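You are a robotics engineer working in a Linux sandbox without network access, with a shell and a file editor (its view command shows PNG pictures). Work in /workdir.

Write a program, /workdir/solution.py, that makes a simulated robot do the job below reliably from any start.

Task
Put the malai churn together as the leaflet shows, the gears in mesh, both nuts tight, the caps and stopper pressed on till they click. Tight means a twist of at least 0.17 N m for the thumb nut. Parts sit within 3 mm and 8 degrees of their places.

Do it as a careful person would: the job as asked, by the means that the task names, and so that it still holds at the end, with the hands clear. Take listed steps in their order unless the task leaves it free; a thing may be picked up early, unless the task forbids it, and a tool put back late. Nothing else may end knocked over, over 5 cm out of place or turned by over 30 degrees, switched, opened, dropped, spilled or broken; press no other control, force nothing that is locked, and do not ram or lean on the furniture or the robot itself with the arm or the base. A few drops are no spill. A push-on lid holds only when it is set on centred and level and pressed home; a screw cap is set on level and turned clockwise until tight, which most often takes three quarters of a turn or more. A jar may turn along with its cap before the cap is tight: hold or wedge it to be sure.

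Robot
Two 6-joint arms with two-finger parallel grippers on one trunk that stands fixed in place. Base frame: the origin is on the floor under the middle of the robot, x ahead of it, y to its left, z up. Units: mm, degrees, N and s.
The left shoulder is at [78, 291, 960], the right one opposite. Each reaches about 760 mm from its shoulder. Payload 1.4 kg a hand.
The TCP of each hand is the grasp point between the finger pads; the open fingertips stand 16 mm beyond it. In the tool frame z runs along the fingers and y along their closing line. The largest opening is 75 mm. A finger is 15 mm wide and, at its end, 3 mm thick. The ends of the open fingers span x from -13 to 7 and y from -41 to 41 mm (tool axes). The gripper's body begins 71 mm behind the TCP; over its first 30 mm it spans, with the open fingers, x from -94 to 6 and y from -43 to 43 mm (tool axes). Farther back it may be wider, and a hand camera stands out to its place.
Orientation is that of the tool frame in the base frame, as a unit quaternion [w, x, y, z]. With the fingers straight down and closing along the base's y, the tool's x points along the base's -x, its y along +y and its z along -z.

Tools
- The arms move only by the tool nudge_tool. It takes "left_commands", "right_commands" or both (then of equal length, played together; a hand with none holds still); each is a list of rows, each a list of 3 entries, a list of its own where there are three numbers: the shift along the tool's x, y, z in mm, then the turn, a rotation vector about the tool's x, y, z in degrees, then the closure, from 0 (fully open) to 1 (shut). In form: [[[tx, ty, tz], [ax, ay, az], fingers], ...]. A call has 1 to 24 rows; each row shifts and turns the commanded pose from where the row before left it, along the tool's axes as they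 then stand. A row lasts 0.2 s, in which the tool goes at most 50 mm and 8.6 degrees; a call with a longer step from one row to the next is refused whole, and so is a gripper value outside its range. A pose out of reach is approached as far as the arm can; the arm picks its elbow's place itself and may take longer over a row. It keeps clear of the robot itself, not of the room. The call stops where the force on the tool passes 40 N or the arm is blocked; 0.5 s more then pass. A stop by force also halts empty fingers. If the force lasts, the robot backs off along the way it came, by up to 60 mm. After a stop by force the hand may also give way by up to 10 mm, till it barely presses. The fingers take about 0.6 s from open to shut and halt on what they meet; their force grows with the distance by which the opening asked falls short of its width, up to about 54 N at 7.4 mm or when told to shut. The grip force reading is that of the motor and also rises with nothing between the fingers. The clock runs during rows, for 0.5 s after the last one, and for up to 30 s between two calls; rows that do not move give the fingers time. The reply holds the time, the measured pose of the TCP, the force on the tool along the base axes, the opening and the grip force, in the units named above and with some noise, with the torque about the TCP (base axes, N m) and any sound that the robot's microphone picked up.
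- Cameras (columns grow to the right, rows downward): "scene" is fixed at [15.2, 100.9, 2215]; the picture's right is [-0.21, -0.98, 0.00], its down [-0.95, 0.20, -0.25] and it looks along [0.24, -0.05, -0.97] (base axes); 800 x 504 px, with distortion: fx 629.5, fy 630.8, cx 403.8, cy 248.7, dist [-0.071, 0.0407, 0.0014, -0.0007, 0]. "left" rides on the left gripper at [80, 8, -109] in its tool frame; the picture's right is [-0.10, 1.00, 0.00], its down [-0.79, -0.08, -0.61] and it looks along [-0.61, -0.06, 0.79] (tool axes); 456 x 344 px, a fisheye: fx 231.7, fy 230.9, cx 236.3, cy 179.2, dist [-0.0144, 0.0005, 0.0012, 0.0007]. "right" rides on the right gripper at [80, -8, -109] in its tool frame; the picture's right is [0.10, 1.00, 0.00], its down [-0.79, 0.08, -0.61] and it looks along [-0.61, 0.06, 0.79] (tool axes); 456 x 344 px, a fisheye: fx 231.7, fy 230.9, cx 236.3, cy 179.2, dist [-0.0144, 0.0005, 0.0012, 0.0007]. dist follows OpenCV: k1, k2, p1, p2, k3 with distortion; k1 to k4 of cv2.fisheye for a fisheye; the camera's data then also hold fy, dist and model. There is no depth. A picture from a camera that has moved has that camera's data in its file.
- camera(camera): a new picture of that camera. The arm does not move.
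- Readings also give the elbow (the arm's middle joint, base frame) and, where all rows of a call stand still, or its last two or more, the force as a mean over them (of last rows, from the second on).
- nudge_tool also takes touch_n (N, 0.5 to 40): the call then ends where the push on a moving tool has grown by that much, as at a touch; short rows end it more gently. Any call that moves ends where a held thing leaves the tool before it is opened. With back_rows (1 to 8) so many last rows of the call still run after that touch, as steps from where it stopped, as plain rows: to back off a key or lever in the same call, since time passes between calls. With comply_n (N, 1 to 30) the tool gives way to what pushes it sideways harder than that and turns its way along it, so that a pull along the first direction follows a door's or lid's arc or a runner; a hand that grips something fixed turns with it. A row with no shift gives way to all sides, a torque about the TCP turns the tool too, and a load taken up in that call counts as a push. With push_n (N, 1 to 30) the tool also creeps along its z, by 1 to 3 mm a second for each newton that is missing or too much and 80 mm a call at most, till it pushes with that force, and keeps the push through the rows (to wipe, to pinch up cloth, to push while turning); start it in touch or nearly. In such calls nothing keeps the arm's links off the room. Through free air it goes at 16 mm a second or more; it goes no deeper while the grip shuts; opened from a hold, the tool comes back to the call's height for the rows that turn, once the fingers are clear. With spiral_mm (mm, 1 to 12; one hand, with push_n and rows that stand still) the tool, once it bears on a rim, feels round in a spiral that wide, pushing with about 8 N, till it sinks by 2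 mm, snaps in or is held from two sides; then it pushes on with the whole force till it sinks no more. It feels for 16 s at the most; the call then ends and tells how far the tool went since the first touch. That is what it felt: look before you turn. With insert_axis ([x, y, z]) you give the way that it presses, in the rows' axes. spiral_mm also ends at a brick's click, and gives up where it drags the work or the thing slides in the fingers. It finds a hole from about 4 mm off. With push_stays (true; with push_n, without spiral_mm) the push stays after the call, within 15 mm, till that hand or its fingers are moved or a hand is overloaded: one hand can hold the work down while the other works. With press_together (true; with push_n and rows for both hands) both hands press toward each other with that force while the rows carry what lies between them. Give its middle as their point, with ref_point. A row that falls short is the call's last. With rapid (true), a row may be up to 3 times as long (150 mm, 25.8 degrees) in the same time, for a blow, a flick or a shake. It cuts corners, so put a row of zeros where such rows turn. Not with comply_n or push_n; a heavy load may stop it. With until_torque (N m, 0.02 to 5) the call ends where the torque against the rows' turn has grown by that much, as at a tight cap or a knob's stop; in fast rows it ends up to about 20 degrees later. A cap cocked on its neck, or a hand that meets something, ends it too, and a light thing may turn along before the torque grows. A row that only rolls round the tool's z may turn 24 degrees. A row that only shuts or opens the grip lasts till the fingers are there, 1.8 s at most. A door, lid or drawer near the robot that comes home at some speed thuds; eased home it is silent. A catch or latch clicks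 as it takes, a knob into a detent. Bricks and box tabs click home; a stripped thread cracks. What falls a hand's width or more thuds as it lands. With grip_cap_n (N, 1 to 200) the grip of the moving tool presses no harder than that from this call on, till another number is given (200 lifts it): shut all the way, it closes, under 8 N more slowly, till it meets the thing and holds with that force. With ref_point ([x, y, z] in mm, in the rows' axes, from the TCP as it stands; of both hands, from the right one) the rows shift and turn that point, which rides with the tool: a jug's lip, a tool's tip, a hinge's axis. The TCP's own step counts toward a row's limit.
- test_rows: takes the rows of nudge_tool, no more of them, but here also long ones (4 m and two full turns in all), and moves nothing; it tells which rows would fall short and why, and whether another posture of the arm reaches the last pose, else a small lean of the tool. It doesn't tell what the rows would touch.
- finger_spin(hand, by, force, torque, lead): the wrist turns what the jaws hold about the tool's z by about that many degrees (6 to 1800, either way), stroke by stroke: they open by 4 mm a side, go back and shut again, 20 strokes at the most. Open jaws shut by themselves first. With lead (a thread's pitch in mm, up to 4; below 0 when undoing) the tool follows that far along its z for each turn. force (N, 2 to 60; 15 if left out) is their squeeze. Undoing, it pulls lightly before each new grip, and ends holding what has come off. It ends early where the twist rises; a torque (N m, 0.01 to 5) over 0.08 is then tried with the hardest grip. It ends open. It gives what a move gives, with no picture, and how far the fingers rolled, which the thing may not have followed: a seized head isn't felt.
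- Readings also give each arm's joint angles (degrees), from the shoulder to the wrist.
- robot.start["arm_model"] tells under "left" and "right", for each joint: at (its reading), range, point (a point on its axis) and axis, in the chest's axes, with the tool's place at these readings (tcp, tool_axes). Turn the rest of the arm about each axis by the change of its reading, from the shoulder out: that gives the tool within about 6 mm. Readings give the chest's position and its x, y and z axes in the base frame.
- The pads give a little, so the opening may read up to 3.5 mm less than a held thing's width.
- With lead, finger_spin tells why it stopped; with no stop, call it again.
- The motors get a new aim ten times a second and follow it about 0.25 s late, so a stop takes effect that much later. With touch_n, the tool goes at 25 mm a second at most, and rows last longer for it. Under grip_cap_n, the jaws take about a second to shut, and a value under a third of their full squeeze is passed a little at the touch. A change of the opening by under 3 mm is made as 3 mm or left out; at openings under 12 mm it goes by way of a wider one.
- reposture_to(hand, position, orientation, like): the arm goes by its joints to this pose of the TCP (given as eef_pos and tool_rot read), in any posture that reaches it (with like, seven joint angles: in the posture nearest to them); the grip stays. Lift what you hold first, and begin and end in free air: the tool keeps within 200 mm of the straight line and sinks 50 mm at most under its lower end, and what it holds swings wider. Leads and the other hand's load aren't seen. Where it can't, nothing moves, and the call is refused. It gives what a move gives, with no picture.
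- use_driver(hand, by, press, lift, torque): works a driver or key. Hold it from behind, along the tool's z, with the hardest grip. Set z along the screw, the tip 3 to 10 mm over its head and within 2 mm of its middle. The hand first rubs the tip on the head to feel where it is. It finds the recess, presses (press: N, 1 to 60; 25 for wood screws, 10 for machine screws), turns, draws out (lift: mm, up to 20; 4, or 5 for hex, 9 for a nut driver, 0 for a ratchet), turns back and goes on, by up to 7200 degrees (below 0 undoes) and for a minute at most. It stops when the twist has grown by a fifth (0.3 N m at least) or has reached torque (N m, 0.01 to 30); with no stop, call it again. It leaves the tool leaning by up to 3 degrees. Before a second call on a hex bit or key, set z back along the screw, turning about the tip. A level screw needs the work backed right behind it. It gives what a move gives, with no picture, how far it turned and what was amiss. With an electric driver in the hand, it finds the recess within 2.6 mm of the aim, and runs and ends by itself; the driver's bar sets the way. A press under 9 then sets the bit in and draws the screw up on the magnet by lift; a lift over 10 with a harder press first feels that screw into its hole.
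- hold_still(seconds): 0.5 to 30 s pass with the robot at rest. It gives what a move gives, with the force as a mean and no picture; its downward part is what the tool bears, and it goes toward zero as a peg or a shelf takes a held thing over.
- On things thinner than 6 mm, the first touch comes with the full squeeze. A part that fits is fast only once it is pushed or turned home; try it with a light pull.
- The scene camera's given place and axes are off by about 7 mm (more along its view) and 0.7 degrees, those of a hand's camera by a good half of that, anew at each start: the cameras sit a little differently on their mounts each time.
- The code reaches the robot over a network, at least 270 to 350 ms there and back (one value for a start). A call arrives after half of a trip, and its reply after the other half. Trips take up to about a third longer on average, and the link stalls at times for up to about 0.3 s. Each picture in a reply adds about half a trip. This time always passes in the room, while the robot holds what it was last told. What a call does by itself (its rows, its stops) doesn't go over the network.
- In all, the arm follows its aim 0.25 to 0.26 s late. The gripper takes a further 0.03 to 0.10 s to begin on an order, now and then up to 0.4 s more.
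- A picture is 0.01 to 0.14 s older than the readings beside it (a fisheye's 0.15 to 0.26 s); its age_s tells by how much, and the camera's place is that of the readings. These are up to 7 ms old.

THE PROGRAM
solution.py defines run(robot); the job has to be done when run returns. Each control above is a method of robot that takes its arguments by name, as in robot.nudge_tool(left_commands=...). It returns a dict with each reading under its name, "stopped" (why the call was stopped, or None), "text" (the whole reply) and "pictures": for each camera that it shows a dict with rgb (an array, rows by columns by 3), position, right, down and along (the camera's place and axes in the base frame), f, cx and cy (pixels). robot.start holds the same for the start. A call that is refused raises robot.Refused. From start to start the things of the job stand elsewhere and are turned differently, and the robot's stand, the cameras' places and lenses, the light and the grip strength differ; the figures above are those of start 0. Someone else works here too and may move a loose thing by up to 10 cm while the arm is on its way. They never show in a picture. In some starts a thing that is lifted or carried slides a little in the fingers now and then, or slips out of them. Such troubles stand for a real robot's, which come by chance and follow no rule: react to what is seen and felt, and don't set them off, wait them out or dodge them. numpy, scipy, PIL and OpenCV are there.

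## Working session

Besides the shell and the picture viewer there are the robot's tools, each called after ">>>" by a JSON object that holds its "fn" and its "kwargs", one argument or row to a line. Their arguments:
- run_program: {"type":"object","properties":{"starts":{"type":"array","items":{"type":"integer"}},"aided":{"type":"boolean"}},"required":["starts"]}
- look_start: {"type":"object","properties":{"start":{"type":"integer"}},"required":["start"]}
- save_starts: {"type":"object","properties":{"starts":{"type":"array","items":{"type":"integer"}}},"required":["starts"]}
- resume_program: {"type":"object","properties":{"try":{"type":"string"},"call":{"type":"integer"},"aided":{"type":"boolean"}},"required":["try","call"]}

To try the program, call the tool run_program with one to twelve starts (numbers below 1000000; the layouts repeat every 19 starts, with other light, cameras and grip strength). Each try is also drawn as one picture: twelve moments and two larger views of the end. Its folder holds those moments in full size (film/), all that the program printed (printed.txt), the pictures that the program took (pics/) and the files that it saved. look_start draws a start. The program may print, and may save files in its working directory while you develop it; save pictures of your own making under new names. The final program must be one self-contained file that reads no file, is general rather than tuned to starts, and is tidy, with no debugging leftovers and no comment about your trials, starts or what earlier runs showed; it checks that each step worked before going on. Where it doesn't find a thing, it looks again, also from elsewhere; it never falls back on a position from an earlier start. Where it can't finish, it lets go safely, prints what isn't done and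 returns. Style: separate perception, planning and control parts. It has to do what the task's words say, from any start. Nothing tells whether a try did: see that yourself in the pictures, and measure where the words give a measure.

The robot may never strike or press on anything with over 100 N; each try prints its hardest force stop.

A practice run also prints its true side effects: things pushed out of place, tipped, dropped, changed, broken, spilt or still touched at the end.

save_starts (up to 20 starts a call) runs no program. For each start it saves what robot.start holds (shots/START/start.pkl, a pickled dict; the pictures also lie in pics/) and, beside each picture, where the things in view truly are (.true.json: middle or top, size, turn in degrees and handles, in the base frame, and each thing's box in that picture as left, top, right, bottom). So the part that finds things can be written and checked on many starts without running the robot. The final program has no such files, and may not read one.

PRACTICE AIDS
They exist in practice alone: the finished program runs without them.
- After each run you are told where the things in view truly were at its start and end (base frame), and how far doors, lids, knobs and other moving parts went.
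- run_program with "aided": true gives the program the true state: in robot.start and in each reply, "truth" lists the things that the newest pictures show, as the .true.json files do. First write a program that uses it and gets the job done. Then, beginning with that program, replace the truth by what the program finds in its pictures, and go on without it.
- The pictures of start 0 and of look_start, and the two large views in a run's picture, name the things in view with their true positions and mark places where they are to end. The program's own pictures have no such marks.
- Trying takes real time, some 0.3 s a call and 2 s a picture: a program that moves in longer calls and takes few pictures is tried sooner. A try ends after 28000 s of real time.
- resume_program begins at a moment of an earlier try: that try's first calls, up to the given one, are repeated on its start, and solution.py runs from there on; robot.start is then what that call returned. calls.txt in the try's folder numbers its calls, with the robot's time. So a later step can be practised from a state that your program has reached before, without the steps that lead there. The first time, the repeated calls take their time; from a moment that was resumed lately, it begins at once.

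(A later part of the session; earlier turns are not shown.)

```bash
cd /workdir; cat src/d_perception.py
```

```text
# ======================================================================================================
# Perception: pictures, and fitting solids to their edges
# ======================================================================================================

LINEAR = np.round((np.arange(256) / 255) ** 2.2 * 65535).astype(np.uint16)
VIEW_SLOP = np.diag(np.array([0.4, 0.4, 0.4, 0.1, 0.1, 0.1]) ** 2)  # how far a camera may be from its modelled pose


def camera_pose(picture):
    axes = np.array([picture["right"], picture["down"], picture["along"]]).T
    return pose(picture["position"], Rotation.from_matrix(axes).as_matrix())


def sample(image, uv):
    flat = uv.reshape(len(uv), -1, 2).astype(np.float32)
    values = cv2.remap(image, flat, None, cv2.INTER_LINEAR, borderMode=cv2.BORDER_REPLICATE)
    return values.reshape(uv.shape[:-1] + image.shape[2:]).astype(np.float32)


def fill_hull(mask, uv, value):
    cv2.fillConvexPoly(mask, cv2.convexHull(np.round(uv * 16).astype(np.int32)), value, shift=4)


def tints(light):
    """Maps of the colours that matter, from a picture in linear light in which the bare table is 1."""
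    r, g, b = cv2.split(cv2.pow(light.astype(np.float32) / 5, 1 / 2.2))
    grey = (r + g + b) / 3
    small = cv2.resize(np.uint8(np.clip(200 * grey, 0, 255)), None, fx=0.25, fy=0.25, interpolation=cv2.INTER_AREA)
    bright = np.log((grey + 0.03) / (cv2.resize(cv2.medianBlur(small, 25), grey.shape[::-1]) / np.float32(200) + 0.03))
    u, v = (r - g) / (3 * grey + 0.12), (b - g) / (3 * grey + 0.12)
    red, blue = ramp(u + 1.5 * v, 0.06, 0.14) * ramp(u, 0.08, 0.14), ramp(v, 0.06, 0.12)
    orange, yellow = ramp(u + 0.55 * v, 0.08, 0.12) * (1 - red), ramp(-v - 1.1 * u, 0, 0.05) * ramp(-v, 0.09, 0.15)
    dull = ramp(u, 0.075, 0.05) * ramp(np.abs(v), 0.07, 0.045)
    soft_u, soft_v = (cv2.GaussianBlur(c, (0, 0), 1.0) for c in (u, v))
    return {"red": red, "blue": blue, "orange": orange, "yellow": yellow, "teal": ramp(-u, 0.05, 0.11) * (1 - blue),
            "black": ramp(bright, -0.4, -0.7) * (1 - np.maximum.reduce([red, blue, orange, yellow])),
            "white": ramp(bright, 0.1, 0.3) * dull * ramp(u, 0.005, 0.015), "paper": ramp(grey, 0.5, 0.65) * ramp(u, 0.01, 0.02) * dull,
            "grey": ramp(soft_u + soft_v, 0.008, 0.02) * dull * ramp(bright, -0.9, -0.6), "table": ramp(np.abs(soft_u), 0.024, 0.012)}


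@functools.lru_cache(maxsize=48)
def tint_of(view, colour):
    return np.uint8(255 * tints(view.light / view.arm.white)[colour])


def softened(view):
    return cv2.GaussianBlur(255 * cv2.pow(view.light / np.float32(65535), 1 / 2.2), (0, 0), 0.8)


def woodness(view):
    r, g, b = cv2.split(softened(view))
    return ramp((r - b) / (r + g + b + 30), 0.05, 0.15)


def steepness(view):
    grey = np.log(softened(view).mean(2) + 30)
    return np.tanh(cv2.magnitude(cv2.Sobel(grey, -1, 1, 0), cv2.Sobel(grey, -1, 0, 1)))


@functools.lru_cache(maxsize=5)
def ridges(view):
    """For eight directions, how clearly each pixel lies on or next to an edge that runs across that direction."""
    level = 258 * cv2.pow(view.light / np.float32(65535) + 0.01, 0.45)
    gx, gy = (cv2.Sobel(level, -1, *order, scale=1 / 8) for order in ((1, 0), (0, 1)))
    xx, xy, yy = ((a * b).sum(2) for a, b in ((gx, gx), (gx, gy), (gy, gy)))
    whole = xx + yy + 1e-3
    crest = ramp(whole / cv2.dilate(whole, np.ones((3, 3))), 0.4, 0.85) * whole / (whole + 5 ** 2) * view.valid
    across = [(xx * c * c + 2 * xy * c * s + yy * s * s) / whole for c, s in circle(1, n=16)[:8].tolist()]
    return np.array([np.uint8(255 * cv2.GaussianBlur(crest * ramp(share, 0.7, 0.92), (0, 0), 1.1)) for share in across])


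class View:
    """A picture of a hand camera, with the state of its arm at the time."""

    def __init__(self, picture, arm, strangers):
        self.light = cv2.GaussianBlur(LINEAR[picture["rgb"]], (0, 0), 0.6)
        self.focal, self.centre = np.array([picture["f"], picture["fy"]]), np.array([picture["cx"], picture["cy"]])
        self.lens = np.concatenate([np.asarray(picture["dist"], float)[::-1], [1.0]])
        self.arm, self.q, self.width, self.strangers = arm, arm.q.copy(), arm.width, strangers
        self.held, self.torques = arm.held, arm.kin.gravity(self.q)
        self.locate()
        self.mask_robot()

    def locate(self):
        self.T = self.arm.kin.fk(self.q, load=self.torques) @ self.arm.mount

    @property
    def tool(self):
        return self.T @ inv(self.arm.mount)

    def mask_robot(self):
        """Leaves valid what is neither the lens's rim, nor the own hand, nor the other arm."""
        valid = np.zeros(self.light.shape[:2], np.uint8)
        cv2.circle(valid, tuple(np.rint(self.centre).astype(int).tolist()), 230, 1, -1)
        seen = lambda P: self.pixels(apply(inv(self.arm.mount), P))
        for side in (1, -1):
            rings = [seen([[x, side * (self.width / 2 + y), z] for x in (far, near) for y in (inner, outer)])
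                     for z, far, near, inner, outer in FINGER]
            for a, b in zip(rings, rings[1:]):
                fill_hull(valid, np.vstack([a, b]), 0)
        fill_hull(valid, seen([[x, y, z] for x in (-90, 8) for y in np.linspace(-75, 75, 7) for z in (-64, -130)]), 0)
        X = apply(inv(self.T), self.strangers[:, :3])
        for x, r in zip(X, self.strangers[:, 3] * self.focal[0] / np.linalg.norm(X, axis=1)):
            if x[2] > 0:
                cv2.circle(valid, tuple(np.rint(self.pixels(x)).astype(int).tolist()), int(1.15 * r) + 3, 0, -1)
        self.valid = cv2.erode(valid, np.ones((3, 3), np.uint8), borderValue=0, borderType=cv2.BORDER_CONSTANT)

    def tint(self, colour):
        """How much each pixel looks like the colour (0 to 1)."""
        return tint_of(self, colour) / np.float32(255)

    def pixels(self, X):
        r = np.maximum(np.hypot(X[..., 0], X[..., 1]), 1e-9)
        t = np.arctan2(r, X[..., 2])
        return X[..., :2] * (t * np.polyval(self.lens, t * t) / r)[..., None] * self.focal + self.centre

    def project(self, P):
        return self.pixels(apply(inv(self.T), P))

    def rays(self, uv):
        e = (np.asarray(uv, float) - self.centre) / self.focal
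        t = bent = np.maximum(np.linalg.norm(e, axis=-1, keepdims=True), 1e-9)
        for _ in range(3):
            t = bent / np.polyval(self.lens, t * t)
        return np.concatenate([e / bent * np.sin(t), np.cos(t)], -1) @ self.T[:3, :3].T

    def on_level(self, uv, z):
        d = self.rays(uv)
        return self.T[:3, 3] + d * (z - self.T[2, 3]) / np.minimum(d[..., 2:], -1e-3)

    def shows(self, uv):
        ij = np.rint(uv).astype(int)
        return self.valid[ij[..., 1].clip(0, len(self.valid) - 1), ij[..., 0].clip(0, self.valid.shape[1] - 1)] > 0


class Edges:
    """Points on a model's edges, as a camera at pose T sees them."""

    def __init__(self, view, T, points, tangents, outward, lengths):
        self.view, self.points = view, points
        X = apply(inv(T), points)
        self.uv = view.pixels(X)
        flow = (view.pixels(X[:, None] + 0.01 * T[:3, :3]) - self.uv[:, None]) / 0.01
        self.flow, along = flow, np.einsum("nij,ni->nj", flow, tangents)
        normals = unit(along)[:, ::-1] * [1, -1]
        gain = np.einsum("nij,nj->ni", flow, normals)
        sign = np.where((gain * outward).sum(1) < 0, -1.0, 1.0)[:, None]
        self.normals, self.gain = normals * sign, gain * sign
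        self.shares = np.minimum(np.linalg.norm(along, axis=1) * lengths / 2.5, 1.0)

    def seek(self, reach, tint=None, masked=True):
        """Finds the picture's edge beside each point. A tint (0 to 1) tells which pixels look like the model."""
        steps = np.arange(-reach - 1, reach + 1.01, 0.5)
        grid = self.uv[:, None] + steps[:, None] * self.normals[:, None]
        beside = self.normals[:, None, ::-1] * [1, -1]
        profile = sum(sample(self.view.light if tint is None else tint, grid + k * beside) for k in (-1, 0, 1)) / 3
        if tint is None:
            level = profile.mean((1, 2))[:, None] / 65535 + 0.01
            slope = np.linalg.norm(profile[:, 2:] - profile[:, :-2], axis=2) / 565 / level ** 0.55
        else:
            slope = np.maximum(profile[:, :-2] - profile[:, 2:], 0) * 150
        peak = (slope[:, 1:-1] >= slope[:, :-2]) & (slope[:, 1:-1] > slope[:, 2:])
        if masked:
            peak &= self.view.shows(grid[:, 2:-2])
        steps, height = steps[2:-2], slope[:, 1:-1]
        k = np.argmax(peak * height / (height + 15) * np.exp(-0.5 * (steps / (0.6 * reach)) ** 2), axis=1)
        i = np.arange(len(k))
        a, b, c = slope[i, k], slope[i, k + 1], slope[i, k + 2]
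        self.strengths = peak[i, k] * b * b / (b * b + 10 ** 2)
        self.offsets = peak[i, k] * (steps[k] + 0.25 * (a - c) / np.minimum(a - 2 * b + c, -1e-6))
        scale = reach / 4
        self.weights = self.shares * self.strengths / (1 + (self.offsets / scale) ** 2) / max(scale, 0.5) ** 2
        return self

    def match(self, shifts):
        """For each shift of the model, how much of the edges' length comes to lie on edges of the picture."""
        view, step = self.view, len(self.uv) // 150 + 1
        ways = np.rint(np.arctan2(self.normals[::step, 1], self.normals[::step, 0]) * 8 / np.pi).astype(int) % 8
        uv = (self.uv[::step, None] + 0.5 + shifts @ self.flow[::step]).astype(int).clip(0, np.array(view.valid.shape[::-1]) - 1)
        return step * self.shares[::step] @ ridges(view)[ways[:, None], uv[..., 1], uv[..., 0]] / 255

    def equations(self, origin):
        """Normal equations for shifting the model and turning it about the origin."""
        A = np.c_[self.gain, np.radians(np.cross(self.points - origin, self.gain))]
        return (A.T * self.weights) @ A, (A.T * self.weights) @ self.offsets

    def support(self, within=0.7):
        """How much of the edges' length the picture bears out, and their whole length."""
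        return np.array([self.shares @ (self.strengths * np.exp(-0.5 * (self.offsets / within) ** 2)), self.shares.sum()])


def edges_of(body, view, others=(), outline_only=False):
    """The edges of a body that a view shows, or None."""
    solid, eye, R = body.solid, view.T[:3, 3], body.T[:3, :3]
    i, occluding = solid.visible(apply(inv(body.T), eye))
    i = i[occluding] if outline_only else i
    i = i[view.shows(view.project(apply(body.T, solid.points[i])))]
    for other in others:
        into = inv(other.T)
        P, seen_from = apply(into @ body.T, solid.points[i]), apply(into, eye)
        i = i[~other.solid.hides(P + 1.8 * unit(seen_from - P), seen_from)]
    if len(i) < 4:
        return None
    return Edges(view, view.T, apply(body.T, solid.points[i]), solid.tangents[i] @ R.T, solid.outward[i] @ R.T,
                 solid.lengths[i])


def support(body, views, others=(), reach=2):
    """The share of a body's edges that the views bear out."""
    seen = [edges_of(body, view, others) for view in views]
    borne, whole = sum((edges.seek(reach).support(0.35 * reach) for edges in seen if edges), np.array([0.0, 3.0]))
    return borne / whole


def slide(body, views, others, reach, heights=(0,)):
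    """Shifts a body by up to reach, and by one of the heights, to where its edges match best. Returns how well."""
    steps = np.linspace(-reach, reach, 2 * min(round(reach), 9) + 1)
    shifts = np.array(list(itertools.product(steps, steps, heights)))
    seen = [edges for edges in (edges_of(body, view, others) for view in views) if edges]
    scores = sum((edges.match(shifts) for edges in seen), np.zeros(len(shifts))) / sum((e.shares.sum() for e in seen), 10.0)
    body.T = shifted(body.T, shifts[np.argmax(scores)])
    return scores.max()


def loosened(H, b, slop):
    """Normal equations of a view, given that its camera's pose has the covariance slop."""
    M = np.linalg.inv(np.eye(6) + H @ slop)
    return M @ H, M @ b


def information(spread, R=None, lever=(0, 0, 0)):
    """The weight of a guess of a pose that is off by spread: shifts, then turns, along the axes of R.

    The turns are about the point at lever from the pose's origin."""
    A = np.eye(6)
    A[:3, 3:] = np.radians(np.cross(np.eye(3), lever)).T
    A = np.kron(np.eye(2), np.eye(3) if R is None else R.T) @ A / np.asarray(spread, float)[:, None]
    return A.T @ A


def fit(body, views, weight, others=(), reaches=(4, 3, 2, 2), guess=None, riders=(), slop=VIEW_SLOP):
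    """Moves a body onto its edges in the views, held to the guess by weight. Returns the share borne out.

    Others may hide the body. Riders move with it, and their edges count too."""
    guess, group = body.T if guess is None else guess, [body, *riders]
    for reach in reaches:
        H, b, tally = weight.copy(), -weight @ difference(body.T, guess), np.array([0.0, 3.0])
        for view in views:
            Hv, bv = np.zeros((6, 6)), np.zeros(6)
            cargo = [view.held.body_at(view.tool)] if view.held and view.held.body is not body else []
            for member in group:
                edges = edges_of(member, view, [o for o in others if o is not member] + cargo)
                if edges is not None:
                    Hm, bm = edges.seek(reach).equations(body.T[:3, 3])
                    Hv, bv, tally = Hv + Hm, bv + bm, tally + edges.support()
            Hv, bv = loosened(Hv, bv, slop)
            H, b = H + Hv, b + bv
        move(group, nudged(body.T, np.linalg.solve(H, b)) @ inv(body.T))
    return tally[0] / tally[1]


# ======================================================================================================
# Perception: where the cameras sit and where the arms truly are
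# ======================================================================================================

def finger_outline(width):
    """The fingers' outline as the hand's own camera sees it: points, tangents, outward directions, lengths."""
    z, far, near, inner, outer = FINGER[:8].T
    corners = np.vstack([np.c_[far, inner, z][6::-1], [[near[0], inner[0], z[0]]], np.c_[near, outer, z]])
    sides = np.diff(corners, axis=0)
    count = np.ceil(np.linalg.norm(sides, axis=1) / 1.2).astype(int)
    points = np.vstack([c + s * (np.arange(n)[:, None] + 0.5) / n for c, s, n in zip(corners, sides, count)])
    points = points + [0, width / 2, 0]
    tangents = np.repeat(unit(sides), count, axis=0)
    outward = np.cross(tangents, points - [80, 0, -109])
    both = lambda v: np.vstack([v, v * [1, -1, 1]])
    return both(points), both(tangents), both(outward), np.full(2 * len(points), 1.2)


def find_mount(views, given):
    """The camera's pose on its hand, from pictures of the fingers at several openings, and the share borne out."""
    weight, mount = information([3.3, 2.3, 4.3, 0.25, 0.2, 0.15]), given
    darks = [np.clip((0.09 - v.light.max(2) / np.float32(65535)) / 0.06, 0, 1) for v in views]
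    for reach in (28, 22, 16, 12, 8, 5, 3, 3, 2, 2, 2):
        H, b, tally = weight.copy(), -weight @ difference(mount, given), np.zeros(2)
        for view, dark in zip(views, darks):
            edges = Edges(view, mount, *finger_outline(view.width)).seek(reach, dark if reach > 3 else None, False)
            Hv, bv = edges.equations(mount[:3, 3])
            H, b, tally = H + Hv, b - bv, tally + edges.support()
        mount = nudged(mount, np.linalg.solve(H, b))
    return mount, tally[0] / tally[1]


def calibrate(arms, views, landmarks, others, reaches):
    """Adjusts the arms' errors and the landmarks' places on the table till all views agree."""
    n, level = len(Kinematics.USUAL_ERRORS), [0, 1, 5]
    first = {arm: k * n for k, arm in enumerate(arms)}
    base = n * len(arms)
    weight = block_diag(*[arm.kin.weight for arm in arms], np.eye(3 * len(landmarks)) / 50 ** 2)
    slopes = {view: -view.arm.kin.slopes(view.q, np.eye(4)) for view in views}
    woods = {view: woodness(view) for view in views} if reaches[0] > 5 else {}
    for reach in reaches:
        H, tally = weight.copy(), np.array([0.0, 1.0])
        b = -weight[:, :base] @ np.concatenate([arm.kin.errors - Kinematics.USUAL_ERRORS for arm in arms])
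        for view, (k, mark) in itertools.product(views, enumerate(landmarks)):
            edges = edges_of(mark, view, [o for o in others if o is not mark], bool(woods) and reach > 3)
            if edges is None:
                continue
            origin = view.tool[:3, 3]
            edges.seek(reach, woods.get(view) if reach > 3 else None)
            Hv, bv = loosened(*edges.equations(origin), VIEW_SLOP * max(1.0, reach / 3) ** 2)
            J = np.zeros((6, len(weight)))
            J[:, first[view.arm]:first[view.arm] + n] = slopes[view]
            J[level, base + 3 * k + np.arange(3)] = 1
            J[:3, base + 3 * k + 2] = np.radians(np.cross(EZ, origin - mark.T[:3, 3]))
            H, b, tally = H + J.T @ Hv @ J, b + J.T @ bv, tally + edges.support()
        x = np.linalg.solve(H, b)
        for arm in arms:
            arm.kin.errors = arm.kin.errors + x[first[arm]:first[arm] + n]
        for mark, (dx, dy, turn) in zip(landmarks, x[base:].reshape(-1, 3)):
            mark.T = nudged(mark.T, np.array([dx, dy, 0, 0, 0, turn]))
        for view in views:
            view.locate()
    return tally[0] / tally[1]
```

```bash
cd /workdir; cat src/e_survey.py
```

```text
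# ======================================================================================================
# Perception: the table from above
# ======================================================================================================

class Plan:
    """A level grid, seen from above: rows run along x, columns along y."""

    def __init__(self, low, high, cell):
        self.cell = cell
        self.xy = np.stack(np.meshgrid(*(np.arange(a, b, cell) for a, b in zip(low, high)), indexing="ij"), -1)

    def points(self, z):
        return np.dstack([self.xy, np.full(self.xy.shape[:2], z)])

    def mosaic(self, views, z, image_of):
        """The median of the views' images laid out on the level z, and where any of them is valid."""
        layers = []
        for view in views:
            uv = view.project(self.points(z))
            layers.append(np.where(view.shows(uv), sample(image_of(view), uv), np.inf))
        layers = np.sort(layers, axis=0)
        count = np.isfinite(layers).sum(0)
        middle = np.take_along_axis(layers, np.array([(count - 1) // 2, count // 2]), 0).mean(0)
        return np.where(count > 0, middle, 0).astype(np.float32), count > 0

    def kernel(self, outline, yaw, half):
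        """A mask, half cells to each side, of an outline turned by yaw."""
        corners = np.rint((outline @ rot(EZ * yaw)[:2, :2].T / self.cell + half)[:, ::-1] * 16).astype(np.int32)
        return cv2.fillPoly(np.zeros((2 * half + 1,) * 2, np.uint8), [corners], 1, shift=4).astype(np.float32)

    def contrast(self, image, known, inner, outer, yaw=0.0):
        """For each cell, the image's mean inside the inner outline less its mean between that and the outer one."""
        half = math.ceil(np.linalg.norm(outer, axis=1).max() / self.cell)
        inside, known = self.kernel(inner, yaw, half), known.astype(np.float32)
        total = lambda values, kernel: cv2.filter2D(values, -1, kernel, borderType=cv2.BORDER_CONSTANT)
        mean = lambda kernel: total(image * known, kernel) / (total(known, kernel) + 0.1 * kernel.sum())
        return mean(inside) - mean(self.kernel(outer, yaw, half) * (1 - inside))

    def peak(self, score):
        at = np.unravel_index(np.argmax(score), score.shape)
        return float(score[at]), self.xy[at]


TOP = Plan((100, -760), (950, 760), 5.0)


def find_board(views, side):
    """How clearly the wooden board on that side of the robot (1 left, -1 right) stands out, and the board."""
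    wood, known = TOP.mosaic(views, BOARD_TOP, woodness)
    shapes, here = (rectangle(-140, 140, -125, 125), rectangle(-165, 165, -150, 150)), side * TOP.xy[..., 1] > 60
    score, xy, yaw = strongest((*TOP.peak(TOP.contrast(wood, known, *shapes, yaw) * here), yaw) for yaw in range(-40, 41, 4))
    return score, Body("board", BOARD, upright([*xy, TABLE], yaw))


def table_colour(views, boards):
    """The colour of the bare table, sampled behind the boards and between them; it serves as the camera's white."""
    a, b = (board.T[:3, 3] for board in boards)
    P = [(a + b) / 2 + [x, y, 0] for x in range(-140, 141, 20) for y in range(-120, 121, 20) if math.hypot(x, y) > 90]
    P = np.array([p for p in P if min(board.distance(p[None])[0] for board in boards) > 20])
    seen = [sample(view.light, view.project(P)[:, None])[view.shows(view.project(P)), 0] for view in views]
    seen = np.vstack(seen)
    return np.median(seen / seen.sum(1, keepdims=True), axis=0) * np.median(seen.sum(1))


def find_table_edges(views, boards):
    """The x of the table's front edge and the y of its right edge, where the wall is."""
    bare, known = TOP.mosaic(views, TABLE, lambda view: view.tint("table"))
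    x, y = TOP.xy[:, 0, 0], TOP.xy[0, :, 1]
    middle, right = np.mean([board.T[:2, 3] for board in boards], axis=0), boards[1].T[1, 3] - 140

    def onset(profile, places, allowed):
        rise = np.convolve(profile, np.r_[np.ones(8), -np.ones(8)], "same")
        return float(places[np.argmax(np.where(allowed, rise, -np.inf))])

    across, along = (y > right - 60) & (y < middle[1] + 300), np.abs(x - middle[0]) < 140
    front = onset(bare[:, across].mean(1), x, x < middle[0] - 100)
    return front, onset(bare[along].sum(0) / (known[along].sum(0) + 1), y, y < right)


def find_leaflet(views, boards):
    """How clearly the foot of the leaflet stands out behind the boards, and the leaflet."""
    pale, known = TOP.mosaic(views, TABLE + 3, lambda view: view.tint("paper"))
    shapes = rectangle(0, 40, -210, 210), rectangle(-35, 40, -230, 230)
    behind = TOP.xy[..., 0] > min(board.T[0, 3] for board in boards)
    score, xy, yaw = strongest((*TOP.peak(TOP.contrast(pale, known, *shapes, yaw) * behind), yaw) for yaw in range(-30, 31, 2))
    return score, Body("leaflet", LEAFLET, upright([*xy, TABLE], yaw))


def find_pot(views, low, high):
    """The pot, sought by its rim between two corners, with the share of its edges that the views bear out."""
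    plan = Plan(low, high, 2.0)
    steep, known = plan.mosaic(views, TABLE + RIM, steepness)
    _, xy = plan.peak(plan.contrast(steep, known, circle(60.5), circle(70)) * 60.5 ** 2
                      - plan.contrast(steep, known, circle(52.5), circle(70)) * 52.5 ** 2)
    views = nearest(views, [*xy, TABLE + RIM], 5)
    pot = Body("pot", SOLIDS["pot"], upright([*xy, TABLE]))
    fit(pot, views, information([5, 5, 0.3, 0.2, 0.2, 0.01]), reaches=(6, 4, 3))
    _, pot = strongest((support(turned, views, reach=3), turned) for turned in (pot.turned(yaw) for yaw in range(0, 180, 3)))
    return fit(pot, views, information([3, 3, 0.3, 0.2, 0.2, 3]), reaches=(3, 3, 2, 2)), pot


def find_spindle(views, boards):
    """The spindle and its holder near a corner of a board, with the share of their edges that the views bear out."""
    found = []
    for board, x, y in itertools.product(boards, (-HOLDER[0], HOLDER[0]), (-HOLDER[1], HOLDER[1])):
        holder, spindle = (Body(name, SOLIDS[name], board.T @ upright([x, y, 10])) for name in ("holder", "spindle"))
        score = fit(spindle, nearest(views, spindle.middle, 5), information([2, 2, 0.2, 0.2, 0.2, 0.1]), [holder, spindle],
                    riders=[holder])
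        found.append((score, spindle, holder))
    return strongest(found)


def nearest(views, point, count, reach=math.inf):
    """The nearest views that show a point and what is round it."""
    around = np.asarray(point) + 12 * np.array([0 * EX, EX, -EX, EY, -EY])
    distance = lambda view: np.linalg.norm(view.T[:3, 3] - point)
    return sorted((v for v in views if distance(v) < reach and v.shows(v.project(around)).all()), key=distance)[:count]


# ======================================================================================================
# Perception: telling the parts and how they lie
# ======================================================================================================

FLAT = information([4, 4, 0.3, 0.3, 0.3, 15])  # the weights of guesses for a part that stands, and for any other
LOOSE = information([4, 4, 1.5, 10, 10, 15])


def sightings(views, name, world):
    """Places where the views show a patch like the named part, the clearest first."""
    kind, plan, level = KINDS[name], Plan((60, -700), (850, 700), 2.5), BOARD_TOP + 5
    tint, known = plan.mosaic(views, level, lambda view: view.tint(kind.colour))
    P = plan.points(level).reshape(-1, 3)
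    for body in world.parts:
        known &= (body.distance(P) > 3).reshape(known.shape)
    score = plan.contrast(tint, known, circle(kind.patch), circle(1.3 * kind.patch + 14))
    score *= known & world.on_table(plan.xy)
    for _ in range(8):
        clarity, xy = plan.peak(score)
        if clarity > 0.1:
            yield np.array([*xy, level])
        score[np.linalg.norm(plan.xy - xy, axis=2) < kind.patch + 9] = 0


def centred(spot, views, name):
    """The middle of the part's coloured patch at a spot."""
    kind, reach = KINDS[name], SOLIDS[name].radius
    plan = Plan(spot[:2] - 1.6 * reach, spot[:2] + 1.6 * reach, max(1.0, reach / 20))
    tint, _ = plan.mosaic(views, spot[2], lambda view: view.tint(kind.colour))
    xy = spot[:2]
    for _ in range(4):
        weights = tint * (np.linalg.norm(plan.xy - xy, axis=2) < 1.1 * reach)
        xy = (np.tensordot(weights, plan.xy, 2) + xy) / (weights.sum() + 1)
    return np.array([*xy, spot[2]])


def ways_to_lie(name, spot, world):
    """Poses in which the part may rest at a spot, each with whether it stands flat."""
    kind, solid = KINDS[name], SOLIDS[name]
    faces = [rot(EZ * yaw) @ rot(EX * flip) for yaw in kind.yaws for flip in (0, 180)[:1 if kind.two_faced else 2]]
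    turns = [(R, True) for R in faces]
    turns += [(rot(EZ * yaw) @ R, False) for R in kind.sides for yaw in range(0, 180 if kind.two_faced else 360, 20)]
    for outward in world.ledges(spot, solid.radius):
        turns += [(rot(np.cross(EZ, outward) * angle) @ R, False) for R in faces for angle in kind.leans]
    for R, flat in turns:
        body = Body(name, solid, pose(spot - R @ kind.centre, R))
        world.set_down(body)
        yield body, flat and world.bears(body)


def likeness(body, views, others):
    """How well the body's silhouette covers its colour in the views (0 to 1)."""
    both, either, into = 0.0, 1.0, inv(body.T)
    steps = np.linspace(-1, 1, 27)
    disc = np.array([(a, b) for a in steps for b in steps if a * a + b * b <= 1])
    for view in views:
        eye = view.T[:3, 3]
        distance = np.linalg.norm(body.middle - eye)
        uv = view.project(body.middle) + disc * (body.solid.radius + 4) * view.focal / distance
        uv = uv[view.shows(uv)]
        if len(uv):
            ends = eye + view.rays(uv) * (distance + body.solid.radius)
            covered = body.solid.hides(apply(into, ends), apply(into, eye))
            tint = sample(view.tint(KINDS[body.name].colour), uv[:, None])[:, 0]
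            for other in others:
                tint[other.solid.hides(apply(inv(other.T), ends), apply(inv(other.T), eye)) & ~covered] = 0
            both, either = both + tint @ covered, either + np.maximum(tint, covered).sum()
    return both / either


def recognise(name, spot, views, world):
    """The named part as it best fits the views at a spot, and a score for that (0 to 1)."""
    kind, spot = KINDS[name], centred(spot, views, name)
    parts = [part for part in world.parts if part.distance(spot[None])[0] < SOLIDS[name].radius + 20]
    others, guesses = parts + world.boards, []
    for body, flat in ways_to_lie(name, spot, world):
        body.flat = flat
        match = slide(body, views, others, 9, (0,) if flat else (-5, -2.5, 0, 2.5))
        guesses.append((match + 0.3 * likeness(body, views, parts), body))
    guesses = [body for _, body in sorted(guesses, key=lambda guess: -guess[0])]
    fitted = []
    for body in guesses[:6] + [body for body in guesses[6:] if body.flat][:2]:
        borne = fit(body, views, FLAT if body.flat else LOOSE, others, (4, 3, 3, 2, 2))
        fitted.append(((2 * borne + likeness(body, views, parts)) / 3 + 0.03 * body.flat, body))
    score, body = strongest(fitted)
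    if kind.twins:
        _, twin = strongest((support(twin, views, others), twin) for twin in map(body.turned, kind.twins))
        body.T = twin.T
        score = (2 * fit(body, views, FLAT if body.flat else LOOSE, others, (2, 2)) + likeness(body, views, parts)) / 3
    if kind.two_faced and tilt(body.T) > 90:
        body.T = body.T @ pose(EZ * 2 * kind.centre[2], rot(EX * 180))
    return score, body


# ======================================================================================================
# Perception: the part in the hand, and the churn as it grows
# ======================================================================================================

def see_held(view, spread):
    """Fits the part in the hand anew, given how far it may have moved there. Returns the share borne out."""
    held = view.held
    held.body.T = view.tool @ held.T
    weight = information(spread, view.tool[:3, :3], held.body.T[:3, :3] @ held.grip.pinch)
    score = fit(held.body, [view], weight + spin_lock(held.body), reaches=(5, 3, 2, 2), slop=VIEW_SLOP / 10)
    before, held.T = held.T, inv(view.tool) @ held.body.T
    log(' held %.2f' % score, difference(held.T, before), 'off grip', difference(held.T, inv(held.grip.T)))  #D
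    return score


def spin_lock(body):
    """A weight that keeps a round part from being turned about its own axis."""
    is_round = body.name in KINDS and KINDS[body.name].round and body.name != "lid"
    return information([1e3, 1e3, 1e3, 1e3, 1e3, 0.1 if is_round else 1e3], body.T[:3, :3])


class Churn:
    """The pot with the parts that are on it so far."""

    def __init__(self, pot):
        self.parts, self.hosts, self.views = [pot], {}, []

    def __getitem__(self, name):
        return next((part for part in self.parts if part.name == name), None)

    def add(self, part, place):
        self.parts.append(part)
        self.hosts[part], self.views = self[place.host], []

    def borne_by(self, host):
        return [body for part in self.hosts if self.hosts[part] is host for body in (part, *self.borne_by(part))]

    def seat(self, place, yaw, above=0.0):
        return self[place.host].T @ upright((*place.xy, place.z + above), yaw)

    def mouth(self, place, k, yaw, above=0.0):
        host, top = place.mouths[k]
        return pose(apply(self[host].T, (*place.xy, top + above)), self.seat(place, yaw)[:3, :3])

    def yaws(self, place):
        """The yaws that suit a place; for the small gear, those at which its teeth fall between the crank's."""
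        if place.name != "gear":
            return place.yaws
        crank, spindle = self["crank"].T, self["spindle"].T
        line = heading(spindle[:3, 3] - crank[:3, 3])
        clash = lambda yaw: abs(wrap((heading(crank[:3, 0]) - line) * 26 / 360 + (heading(spindle[:3, 0]) + yaw - line) / 36 - 0.5, 1))
        return sorted(place.yaws, key=clash)[:2]

    def refit(self, body, views, weight, guess=None, riders=(), reaches=(3, 2, 2)):
        before = body.T
        score = fit(body, views, weight, self.parts, reaches, guess, riders)
        move([part for part in self.borne_by(body) if part not in riders], body.T @ inv(before))
        return score

    def see(self, view, wide=False):
        """Fits the pot, the lid and the spindle to a new picture. Returns the share borne out."""
        pot, lid, spindle = self["pot"], self["lid"], self["spindle"]
        before, level = pot.T, upright((*pot.T[:2, 3], TABLE), heading(pot.T[:3, 0]))
        borne = self.refit(pot, [view], information([4, 4, 1, 0.3, 0.3, 4]), level, [lid] if lid else [],
                           (8, 5, 3, 2, 2) if wide else (3, 2, 2))
        move(self.views, pot.T @ inv(before))
        self.views = self.views[-2:] + [view]
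        log(' pot %.2f' % borne, difference(pot.T, before), pot.T[:3, 3])  #D
        if lid:
            score = self.refit(lid, self.views, information([0.4, 0.4, 0.2, 0.1, 0.1, 0.4]))
            log(' lid %.2f' % score, difference(inv(pot.T) @ lid.T, pose()))  #D
        if spindle:
            guess = pose(apply(pot.T, EZ * (SOCKET_TOP - COLLAR)), swing(spindle.T[:3, 2], pot.T[:3, 2]) @ spindle.T[:3, :3])
            score = self.refit(spindle, self.views, information([0.4, 0.4, 0.2, 1, 1, 1.5], None, COLLAR * EZ), guess,
                               reaches=(4, 3, 2, 2))
            log(' spindle %.2f' % score, 'yaw %.1f' % heading((inv(pot.T) @ spindle.T)[:3, 0]), 'top', apply(inv(pot.T) @ spindle.T, EZ * SPINDLE_TOP))  #D
        return borne
```

```bash
cd /workdir; cat src/f_planning.py
```

```text
# ======================================================================================================
# Planning: free ways and places to look from
# ======================================================================================================

ROOMY = 30.0  # clearances are not told apart beyond this
CRUISE = TABLE + 55  # no loose part reaches higher, wherever it may have got to


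def gap_between(a, b):
    return (cdist(a[:, :3], b[:, :3]) - a[:, 3:] - b[:, 3]).min()


class World:
    """Everything that is known to stand on the table or in the robot's way."""

    def __init__(self):
        self.fixtures, self.boards, self.parts = [Body("slab", SLAB, pose())], [], []
        self.front = self.wall = -math.inf

    @property
    def bodies(self):
        return self.fixtures + self.boards + self.parts

    def swapped(self, part, other):
        """A copy of this world with another body instead of a part."""
        world = copy.copy(self)
        world.parts = [other if body is part else body for body in self.parts]
        return world

    def near(self, body):
        """The other bodies that may hide some of this one."""
        return [b for b in self.boards + self.parts if b is not body and b.distance(body.middle[None])[0] < body.solid.radius + 30]

    def on_table(self, xy, margin=0.0):
        """Whether these places are on the table, and not behind the leaflet's foot or far from both boards."""
        P = np.concatenate([xy, np.full(xy.shape[:-1] + (1,), TABLE + 5)], -1).reshape(-1, 3)
        near = np.min([board.distance(P) for board in self.boards], axis=0) < 230
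        clear = np.min([body.distance(P) for body in self.fixtures], axis=0) > margin
        return (near & clear & (P[:, 0] > self.front + margin) & (P[:, 1] > self.wall + margin)).reshape(xy.shape[:-1])

    def ground(self, P):
        """The height of the table or the board under each point."""
        on = [np.all(np.abs(apply(inv(board.T), P)[:, :2]) < BOARD.high[:2] - 1, axis=1) for board in self.boards]
        return np.where(np.any(on, axis=0), BOARD_TOP, TABLE)

    def set_down(self, body):
        P = apply(body.T, body.solid.points)
        body.T = shifted(body.T, EZ * (self.ground(P) - P[:, 2]).max())

    def bears(self, body):
        """Whether the ground is right under the body's middle, and not only under its rim."""
        return apply(body.T, body.solid.points)[:, 2].min() < self.ground(body.middle[None])[0] + 1

    def ledges(self, point, reach):
        """The outward directions of the boards' edges that are within reach of a point."""
        for board in self.boards:
            local = apply(inv(board.T), point)
            beyond = np.abs(local[:2]) - BOARD.high[:2]
            for k in (0, 1):
                if abs(beyond[k]) < reach and beyond[1 - k] < reach:
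                    yield board.T[:3, k] * np.sign(local[k])

    def ledge_distance(self, P):
        beyond = [(np.abs(apply(inv(board.T), P)[:, :2]) - BOARD.high[:2] + 1).max(1) for board in self.boards]
        return np.abs(beyond).min(0)

    def room(self, P, part):
        """How far each point is from all that stands on the table, the part and the boards apart."""
        return np.min([body.distance(P) for body in self.fixtures + self.parts if body is not part], axis=0)

    def clearance(self, balls, ignore=(), floor=TABLE):
        gap = min(ROOMY, (balls[:, 2] - balls[:, 3]).min() - floor, (balls[:, 1] - balls[:, 3]).min() - self.wall - 10)
        for body in self.bodies:
            if body not in ignore:
                near = np.linalg.norm(balls[:, :3] - body.middle, axis=1) - balls[:, 3] < body.solid.radius + gap
                if near.any():
                    gap = min(gap, (body.distance(balls[near, :3]) - balls[near, 3]).min())
        return gap


class Planner:
    """Plans for one arm, with the other arm at its resting place."""

    def __init__(self, world, arm, width=None, ignore=()):
        self.world, self.arm, self.kin = world, arm, arm.kin
        self.hand = hand_balls(arm.width if width is None else width)
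        self.hand[self.hand[:, 2] < -30, 3] += 3.0
        self.ignore, self.cargo = list(ignore), np.zeros((0, 4))
        if arm.held:
            points = arm.held.body.solid.points
            points = apply(arm.held.T, points[::len(points) // 120 + 1])
            self.cargo = np.c_[points, np.zeros(len(points))]
            self.ignore.append(arm.held.body)
        other = arm.rig.other(arm)
        strangers = other.balls(other.home)
        self.strangers = strangers[(strangers[:, 3] > 6) | (np.arange(len(strangers)) % 4 == 0)]

    def clearance(self, q, laden=True, floor=TABLE):
        T = self.kin.fk(q)
        hand = np.vstack([carried(T, self.hand)] + [carried(T, self.cargo)] * laden)
        upper, fore = self.kin.link_balls(q)
        balls = np.vstack([hand, fore])
        return min(self.world.clearance(balls, self.ignore, floor), gap_between(balls, self.strangers) - 8.0,
                   gap_between(hand, upper) + 8.0)

    def rate(self, T, away=None):
        """How well the tool can stand at T and come there from T shifted by away; None if it can't."""
        away = -30 * T[:3, 2] if away is None else away
        q = self.kin.ik(T)
        if q is None or self.clearance(q, False) < -1.2:
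            return None
        high, near = (self.kin.ik(shifted(T, d)) for d in (away, 5 * unit(away)))
        if high is None or near is None:
            return None
        room = min(self.clearance(near, False), self.clearance(high, False))
        slack = min(np.minimum(p - self.kin.limits[:, 0], self.kin.limits[:, 1] - p).min() for p in (q, high))
        return None if room < 1.0 else min(room, 6.0) + min(slack, 20) / 5 - abs(q[5]) / 40 - max(0, 45 - q[2]) / 10

    def straight(self, A, B, step=15.0):
        """Postures along a straight line of the tool, or None."""
        x = difference(B, A)
        count = math.ceil(max(np.linalg.norm(x[:3]) / step, np.linalg.norm(x[3:]) / 5, 1))
        leg = [self.kin.ik(nudged(A, x * k / count), 0.0) for k in range(1, count + 1)]
        return None if any(q is None for q in leg) else leg

    def sweep(self, a, b):
        """Postures between two postures."""
        count = math.ceil(max(np.abs(b - a)[:3].max() / 2.5, np.abs(b - a).max() / 7, 1))
        return [a + (b - a) * k / count for k in range(1, count + 1)]

    def raised(self, q, height):
        """A leg from the posture up to a height; it draws the hand in or out where that is out of reach."""
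        T = self.kin.fk(q)
        if height < T[2, 3] + 5:
            return []
        inward = unit((self.kin.foot - T[:3, 3]) * [1, 1, 0])
        for pull in (0, 8, 20, -20, 45, -45, 80, -80, 130):
            leg = self.straight(T, shifted(T, inward * pull + EZ * (height - T[2, 3])))
            if leg:
                return leg
        return None

    def route(self, start, goal, margin=15.0, cruise=CRUISE):
        """Legs that bring the arm from posture to posture by the lowest free way, or None."""
        ends = [min(margin, self.clearance(q)) - 2.0 for q in (start, goal)]
        free = lambda leg, gap, floor=TABLE: all(self.clearance(q, floor=floor) >= gap for q in leg[::-1])
        low = min(self.kin.fk(q)[2, 3] for q in (start, goal))
        for height in low + np.array([0, 25, 50, 80, 110, 140, 180, 230, 290]):
            up, down = self.raised(start, height), self.raised(goal, height)
            if up is None or down is None:
                continue
            across = self.sweep((up or [start])[-1], (down or [goal])[-1])
            short = np.abs(across[-1] - start).max() < 8
            if (free(across, min(ends)) if short else free(across, margin - 2.0, cruise - margin)) \
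                    and free(up, ends[0]) and free(down, ends[1]):
                return [leg for leg in (up, across, down[-2::-1] + [goal] if down else []) if leg]
        return None

    def detour(self, start, goal):
        """Legs from posture to posture by way of the arm's resting place, or None."""
        halves = self.route(start, self.arm.home, 8.0), self.route(self.arm.home, goal, 8.0)
        return None if None in halves else halves[0] + halves[1]

    def stroke(self, point):
        """The longest run of postures in which the tool, upright at a point, turns clockwise."""
        outward = heading(point - self.kin.foot)
        postures = [self.kin.ik(pose(point, rot(EZ * (outward + yaw)) @ DOWN), 6.0) for yaw in range(100, -101, -10)]
        runs = itertools.groupby(postures, lambda q: q is not None and self.clearance(q, False) > 1)
        return max((list(run) for free, run in runs if free), key=len, default=[])

    def viewpoint(self, target, size, bearing):
        """A posture from which the camera sees all within size of the target, looking about along the bearing."""
        outward = heading(target - self.kin.foot)
        tall = [body for body in self.world.parts if body.distance(target[None])[0] > 12]
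        for distance in (115 + size) * np.array([1, 1.15, 1.35, 1.65, 2.1]):
            above = min(26.0, 40 - math.degrees(size / distance))
            for slope, swerve in ((36, 0), (36, 20), (36, -20), (48, 0), (22, 0), (48, 30), (48, -30), (8, 0)):
                eye = target + rot(EZ * (bearing + swerve)) @ rot(-EY * slope) @ EZ * distance
                if any(body.solid.hides(apply(inv(body.T), target[None]), apply(inv(body.T), eye))[0] for body in tall):
                    continue
                for rise, turn in itertools.product((above, above - 10), (0, 0.4)):
                    yaw = bearing + swerve + turn * wrap(outward - bearing - swerve)
                    R = rot(EZ * yaw) @ rot(-EY * (slope + rise - 37)) @ DOWN
                    q = self.kin.ik(pose(eye - R @ self.arm.mount[:3, 3], R))
                    if q is not None and self.clearance(q, floor=CRUISE - 18) >= 18:
                        return q
        return None


# ======================================================================================================
# Planning: grips, and places to put things down
# ======================================================================================================

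def side_grips(part):
    """The grips from any side that suit how the part lies, each with how far the tool leans for it."""
    R, foot = part.T[:3, :3], apply(part.T, part.solid.points)[:, 2].min()
    for grip in itertools.chain(*(from_any_side(*pinch) for pinch in PINCHES[part.name])):
        closing, along = R[2] @ grip.T[:3, 1:3]
        if abs(closing) < 0.27 and along < -0.55:
            balls = carried(grip.T, hand_balls(grip.width + 2))
            if lowest(part.T, balls) > foot - 1.2 and (part.solid.distance(balls[:, :3]) - balls[:, 3]).min() > -1:
                yield grip, math.degrees(math.acos(min(-along, 1)))


def lowest(T, balls):
    return (apply(T, balls[:, :3])[:, 2] - balls[:, 3]).min()


def plan_mount(world, arm, part, churn, place):
    """The best grip and yaw with which the arm can take the part straight to its place, or None."""
    grips = UPRIGHT_GRIPS[part.name] if tilt(part.T) < 4 else []
    if part.name == "spindle" and not grips:
        grips = [grip for grip, _ in side_grips(part) if lean(grip.T) < 50]
    found, rated = [], {}
    for grip in grips:
        first = Planner(world, arm, grip.width + 12, [part]).rate(part.T @ grip.T)
        placer = Planner(world, arm, grip.width + 8, [part])
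        for yaw in churn.yaws(place) if first is not None else ():
            seat = churn.seat(place, yaw, place.drop)
            key = tuple(np.round((seat @ grip.T)[:3].ravel(), 2))
            if key not in rated:
                rated[key] = placer.rate(seat @ grip.T, churn.mouth(place, 0, yaw, 28)[:3, 3] - seat[:3, 3])
                if rated[key] is not None and place.home == "screw":
                    rated[key] -= abs(arm.kin.ik(seat @ grip.T)[5]) / 10
            if rated[key] is not None:
                found.append((first + rated[key] - grip.cost, grip, yaw))
    return strongest(found)


def transfers(world, arm, part, options, count):
    """The first workable ones of some options, each (cost, grip, poses for the part), as (score, grip, pose)."""
    planners = functools.lru_cache(lambda width: Planner(world, arm, width + 12, [part]))
    picks = functools.lru_cache(None)(lambda grip: planners(grip.width).rate(part.T @ grip.T))
    found = []
    for cost, grip, poses in sorted(options, key=lambda option: option[0]):
        if picks(grip) is not None:
            rated = [(planners(grip.width).rate(T @ grip.T), T) for T in poses]
            workable = [(picks(grip) + rating - cost, grip, T) for rating, T in rated if rating is not None]
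            found, count = found + workable, count - bool(workable)
            if count == 0:
                break
    return sorted(found, key=lambda option: -option[0])


def free_spots(world, arm, part):
    """A few places apart from each other where the part can be put down within easy reach, the best first."""
    xy, radius = Plan((150, -600), (600, 650), 15.0).xy.reshape(-1, 2), part.solid.radius
    P = np.c_[xy, np.zeros(len(xy))][world.on_table(xy, radius + 35)]
    P[:, 2] = world.ground(P)
    room, ledge = world.room(P + 8 * EZ, part) - radius, world.ledge_distance(P) - min(radius, 60)
    score = np.minimum(room, 50) + np.minimum(ledge, 30) + 2 * (P[:, 2] - TABLE) - np.abs(level_distance(P, arm.kin.foot) - 350) / 4
    score[(room < 5) | (ledge < 3)] = -np.inf
    for _ in range(3):
        if np.isfinite(score).any():
            spot = P[np.argmax(score)]
            yield spot
            score[level_distance(P, spot) < 60] = -np.inf


def ways_down(part, grips, spot, tilts):
    """Options for putting the part down at a spot, tilted by one of the tilts so that the tool leans the less."""
    kind = KINDS[part.name]
    for grip, pick_lean in grips:
        flip = rot(EX * 180) if kind.two_faced and grip.T[2, 2] > 0 else np.eye(3)
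        along = flip @ grip.T[:3, 2]
        axis = unit(np.cross(along, -EZ)) if abs(along[2]) < 0.999 else flip @ grip.T[:3, 1]
        for angle in tilts:
            R = rot(axis * angle) @ flip
            T = pose(-R @ kind.centre * [1, 1, 0] - EZ * (part.solid.points @ R[2]).min(), R)
            put_lean = lean(T @ grip.T)
            if put_lean < 64 and lowest(T @ grip.T, hand_balls(grip.width + 4)) > -1:
                cost = grip.cost + (pick_lean / 30) ** 2 + (put_lean / 30) ** 2 + abs(wrap(angle, 90)) / 8
                yield cost, grip, (upright(spot, yaw) @ T for yaw, T in zip(range(0, 360, 20), itertools.repeat(T)))


def plan_restage(world, arm, part, directly=False):
    """A grip, and a pose in which to put the part down, so that it stands within easy reach or is a step nearer to that."""
    kind, grips, spots = KINDS[part.name], list(side_grips(part)), list(free_spots(world, arm, part))
    for spot in spots[:1 if directly else None]:
        found = transfers(world, arm, part, ways_down(part, grips, spot, range(0, kind.rights + 1, 5)), 1 if directly else 6)
        if found:
            return found[0]
    for spot in spots if kind.sides and not directly else ():
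        for option in transfers(world, arm, part, ways_down(part, grips, spot, (80, 90, 100)), 4)[:12]:
            T = option[2]
            lying = part.at(pose(T[:3, 3], swing(T[:3, 2], unit(T[:3, 2] * [1, 1, 0])) @ T[:3, :3]))
            if plan_restage(world.swapped(part, lying), arm, lying, True):
                return option
    return None


def awkwardness(T, arms):
    """By how much the places on a pot at T are too far from the arms, or too near."""
    middles = [level_distance(T[:3, 3], arm.kin.foot) for arm in arms]
    studs = level_distance(apply(T, [[STUD, 0, 0], [-STUD, 0, 0]]), arms[1].kin.foot)
    return max(*middles, studs.max() - 15, 400) - 400 + 290 - min(*middles, 290)


def plan_pot(world, arms, pot):
    """An arm, a grip and a pose that bring the pot within easy reach of both arms, or None if that gains little."""
    xy = Plan((220, -150), (460, 151), 10.0).xy.reshape(-1, 2)
    P = np.c_[xy, np.full(len(xy), TABLE)][world.on_table(xy, 80)]
    P = P[(world.ground(P) == TABLE) & (world.ledge_distance(P) > 72)]
    goals = [(awkwardness(T, arms) + 2 * max(0, 115 - room) + level_distance(p, pot.T[:3, 3]) / 20 + abs(turn) / 10, T)
             for p, room in zip(P, world.room(P + 15 * EZ, pot)) if room > 75
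             for turn in (0, 25, -25, 50, -50) for T in [upright(p, heading(pot.T[:3, 0]) + turn)]]
    goals = sorted((goal for goal in goals if goal[0] < awkwardness(pot.T, arms) - 25), key=lambda goal: goal[0])[:60:4]
    options = [(cost / 5 + (pick_lean / 15) ** 2, grip, [T]) for grip, pick_lean in side_grips(pot) for cost, T in goals]
    plans = [(score, arm, grip, T) for arm in arms for score, grip, T in transfers(world, arm, pot, options, 12)[:1]]
    return strongest(plans)
```

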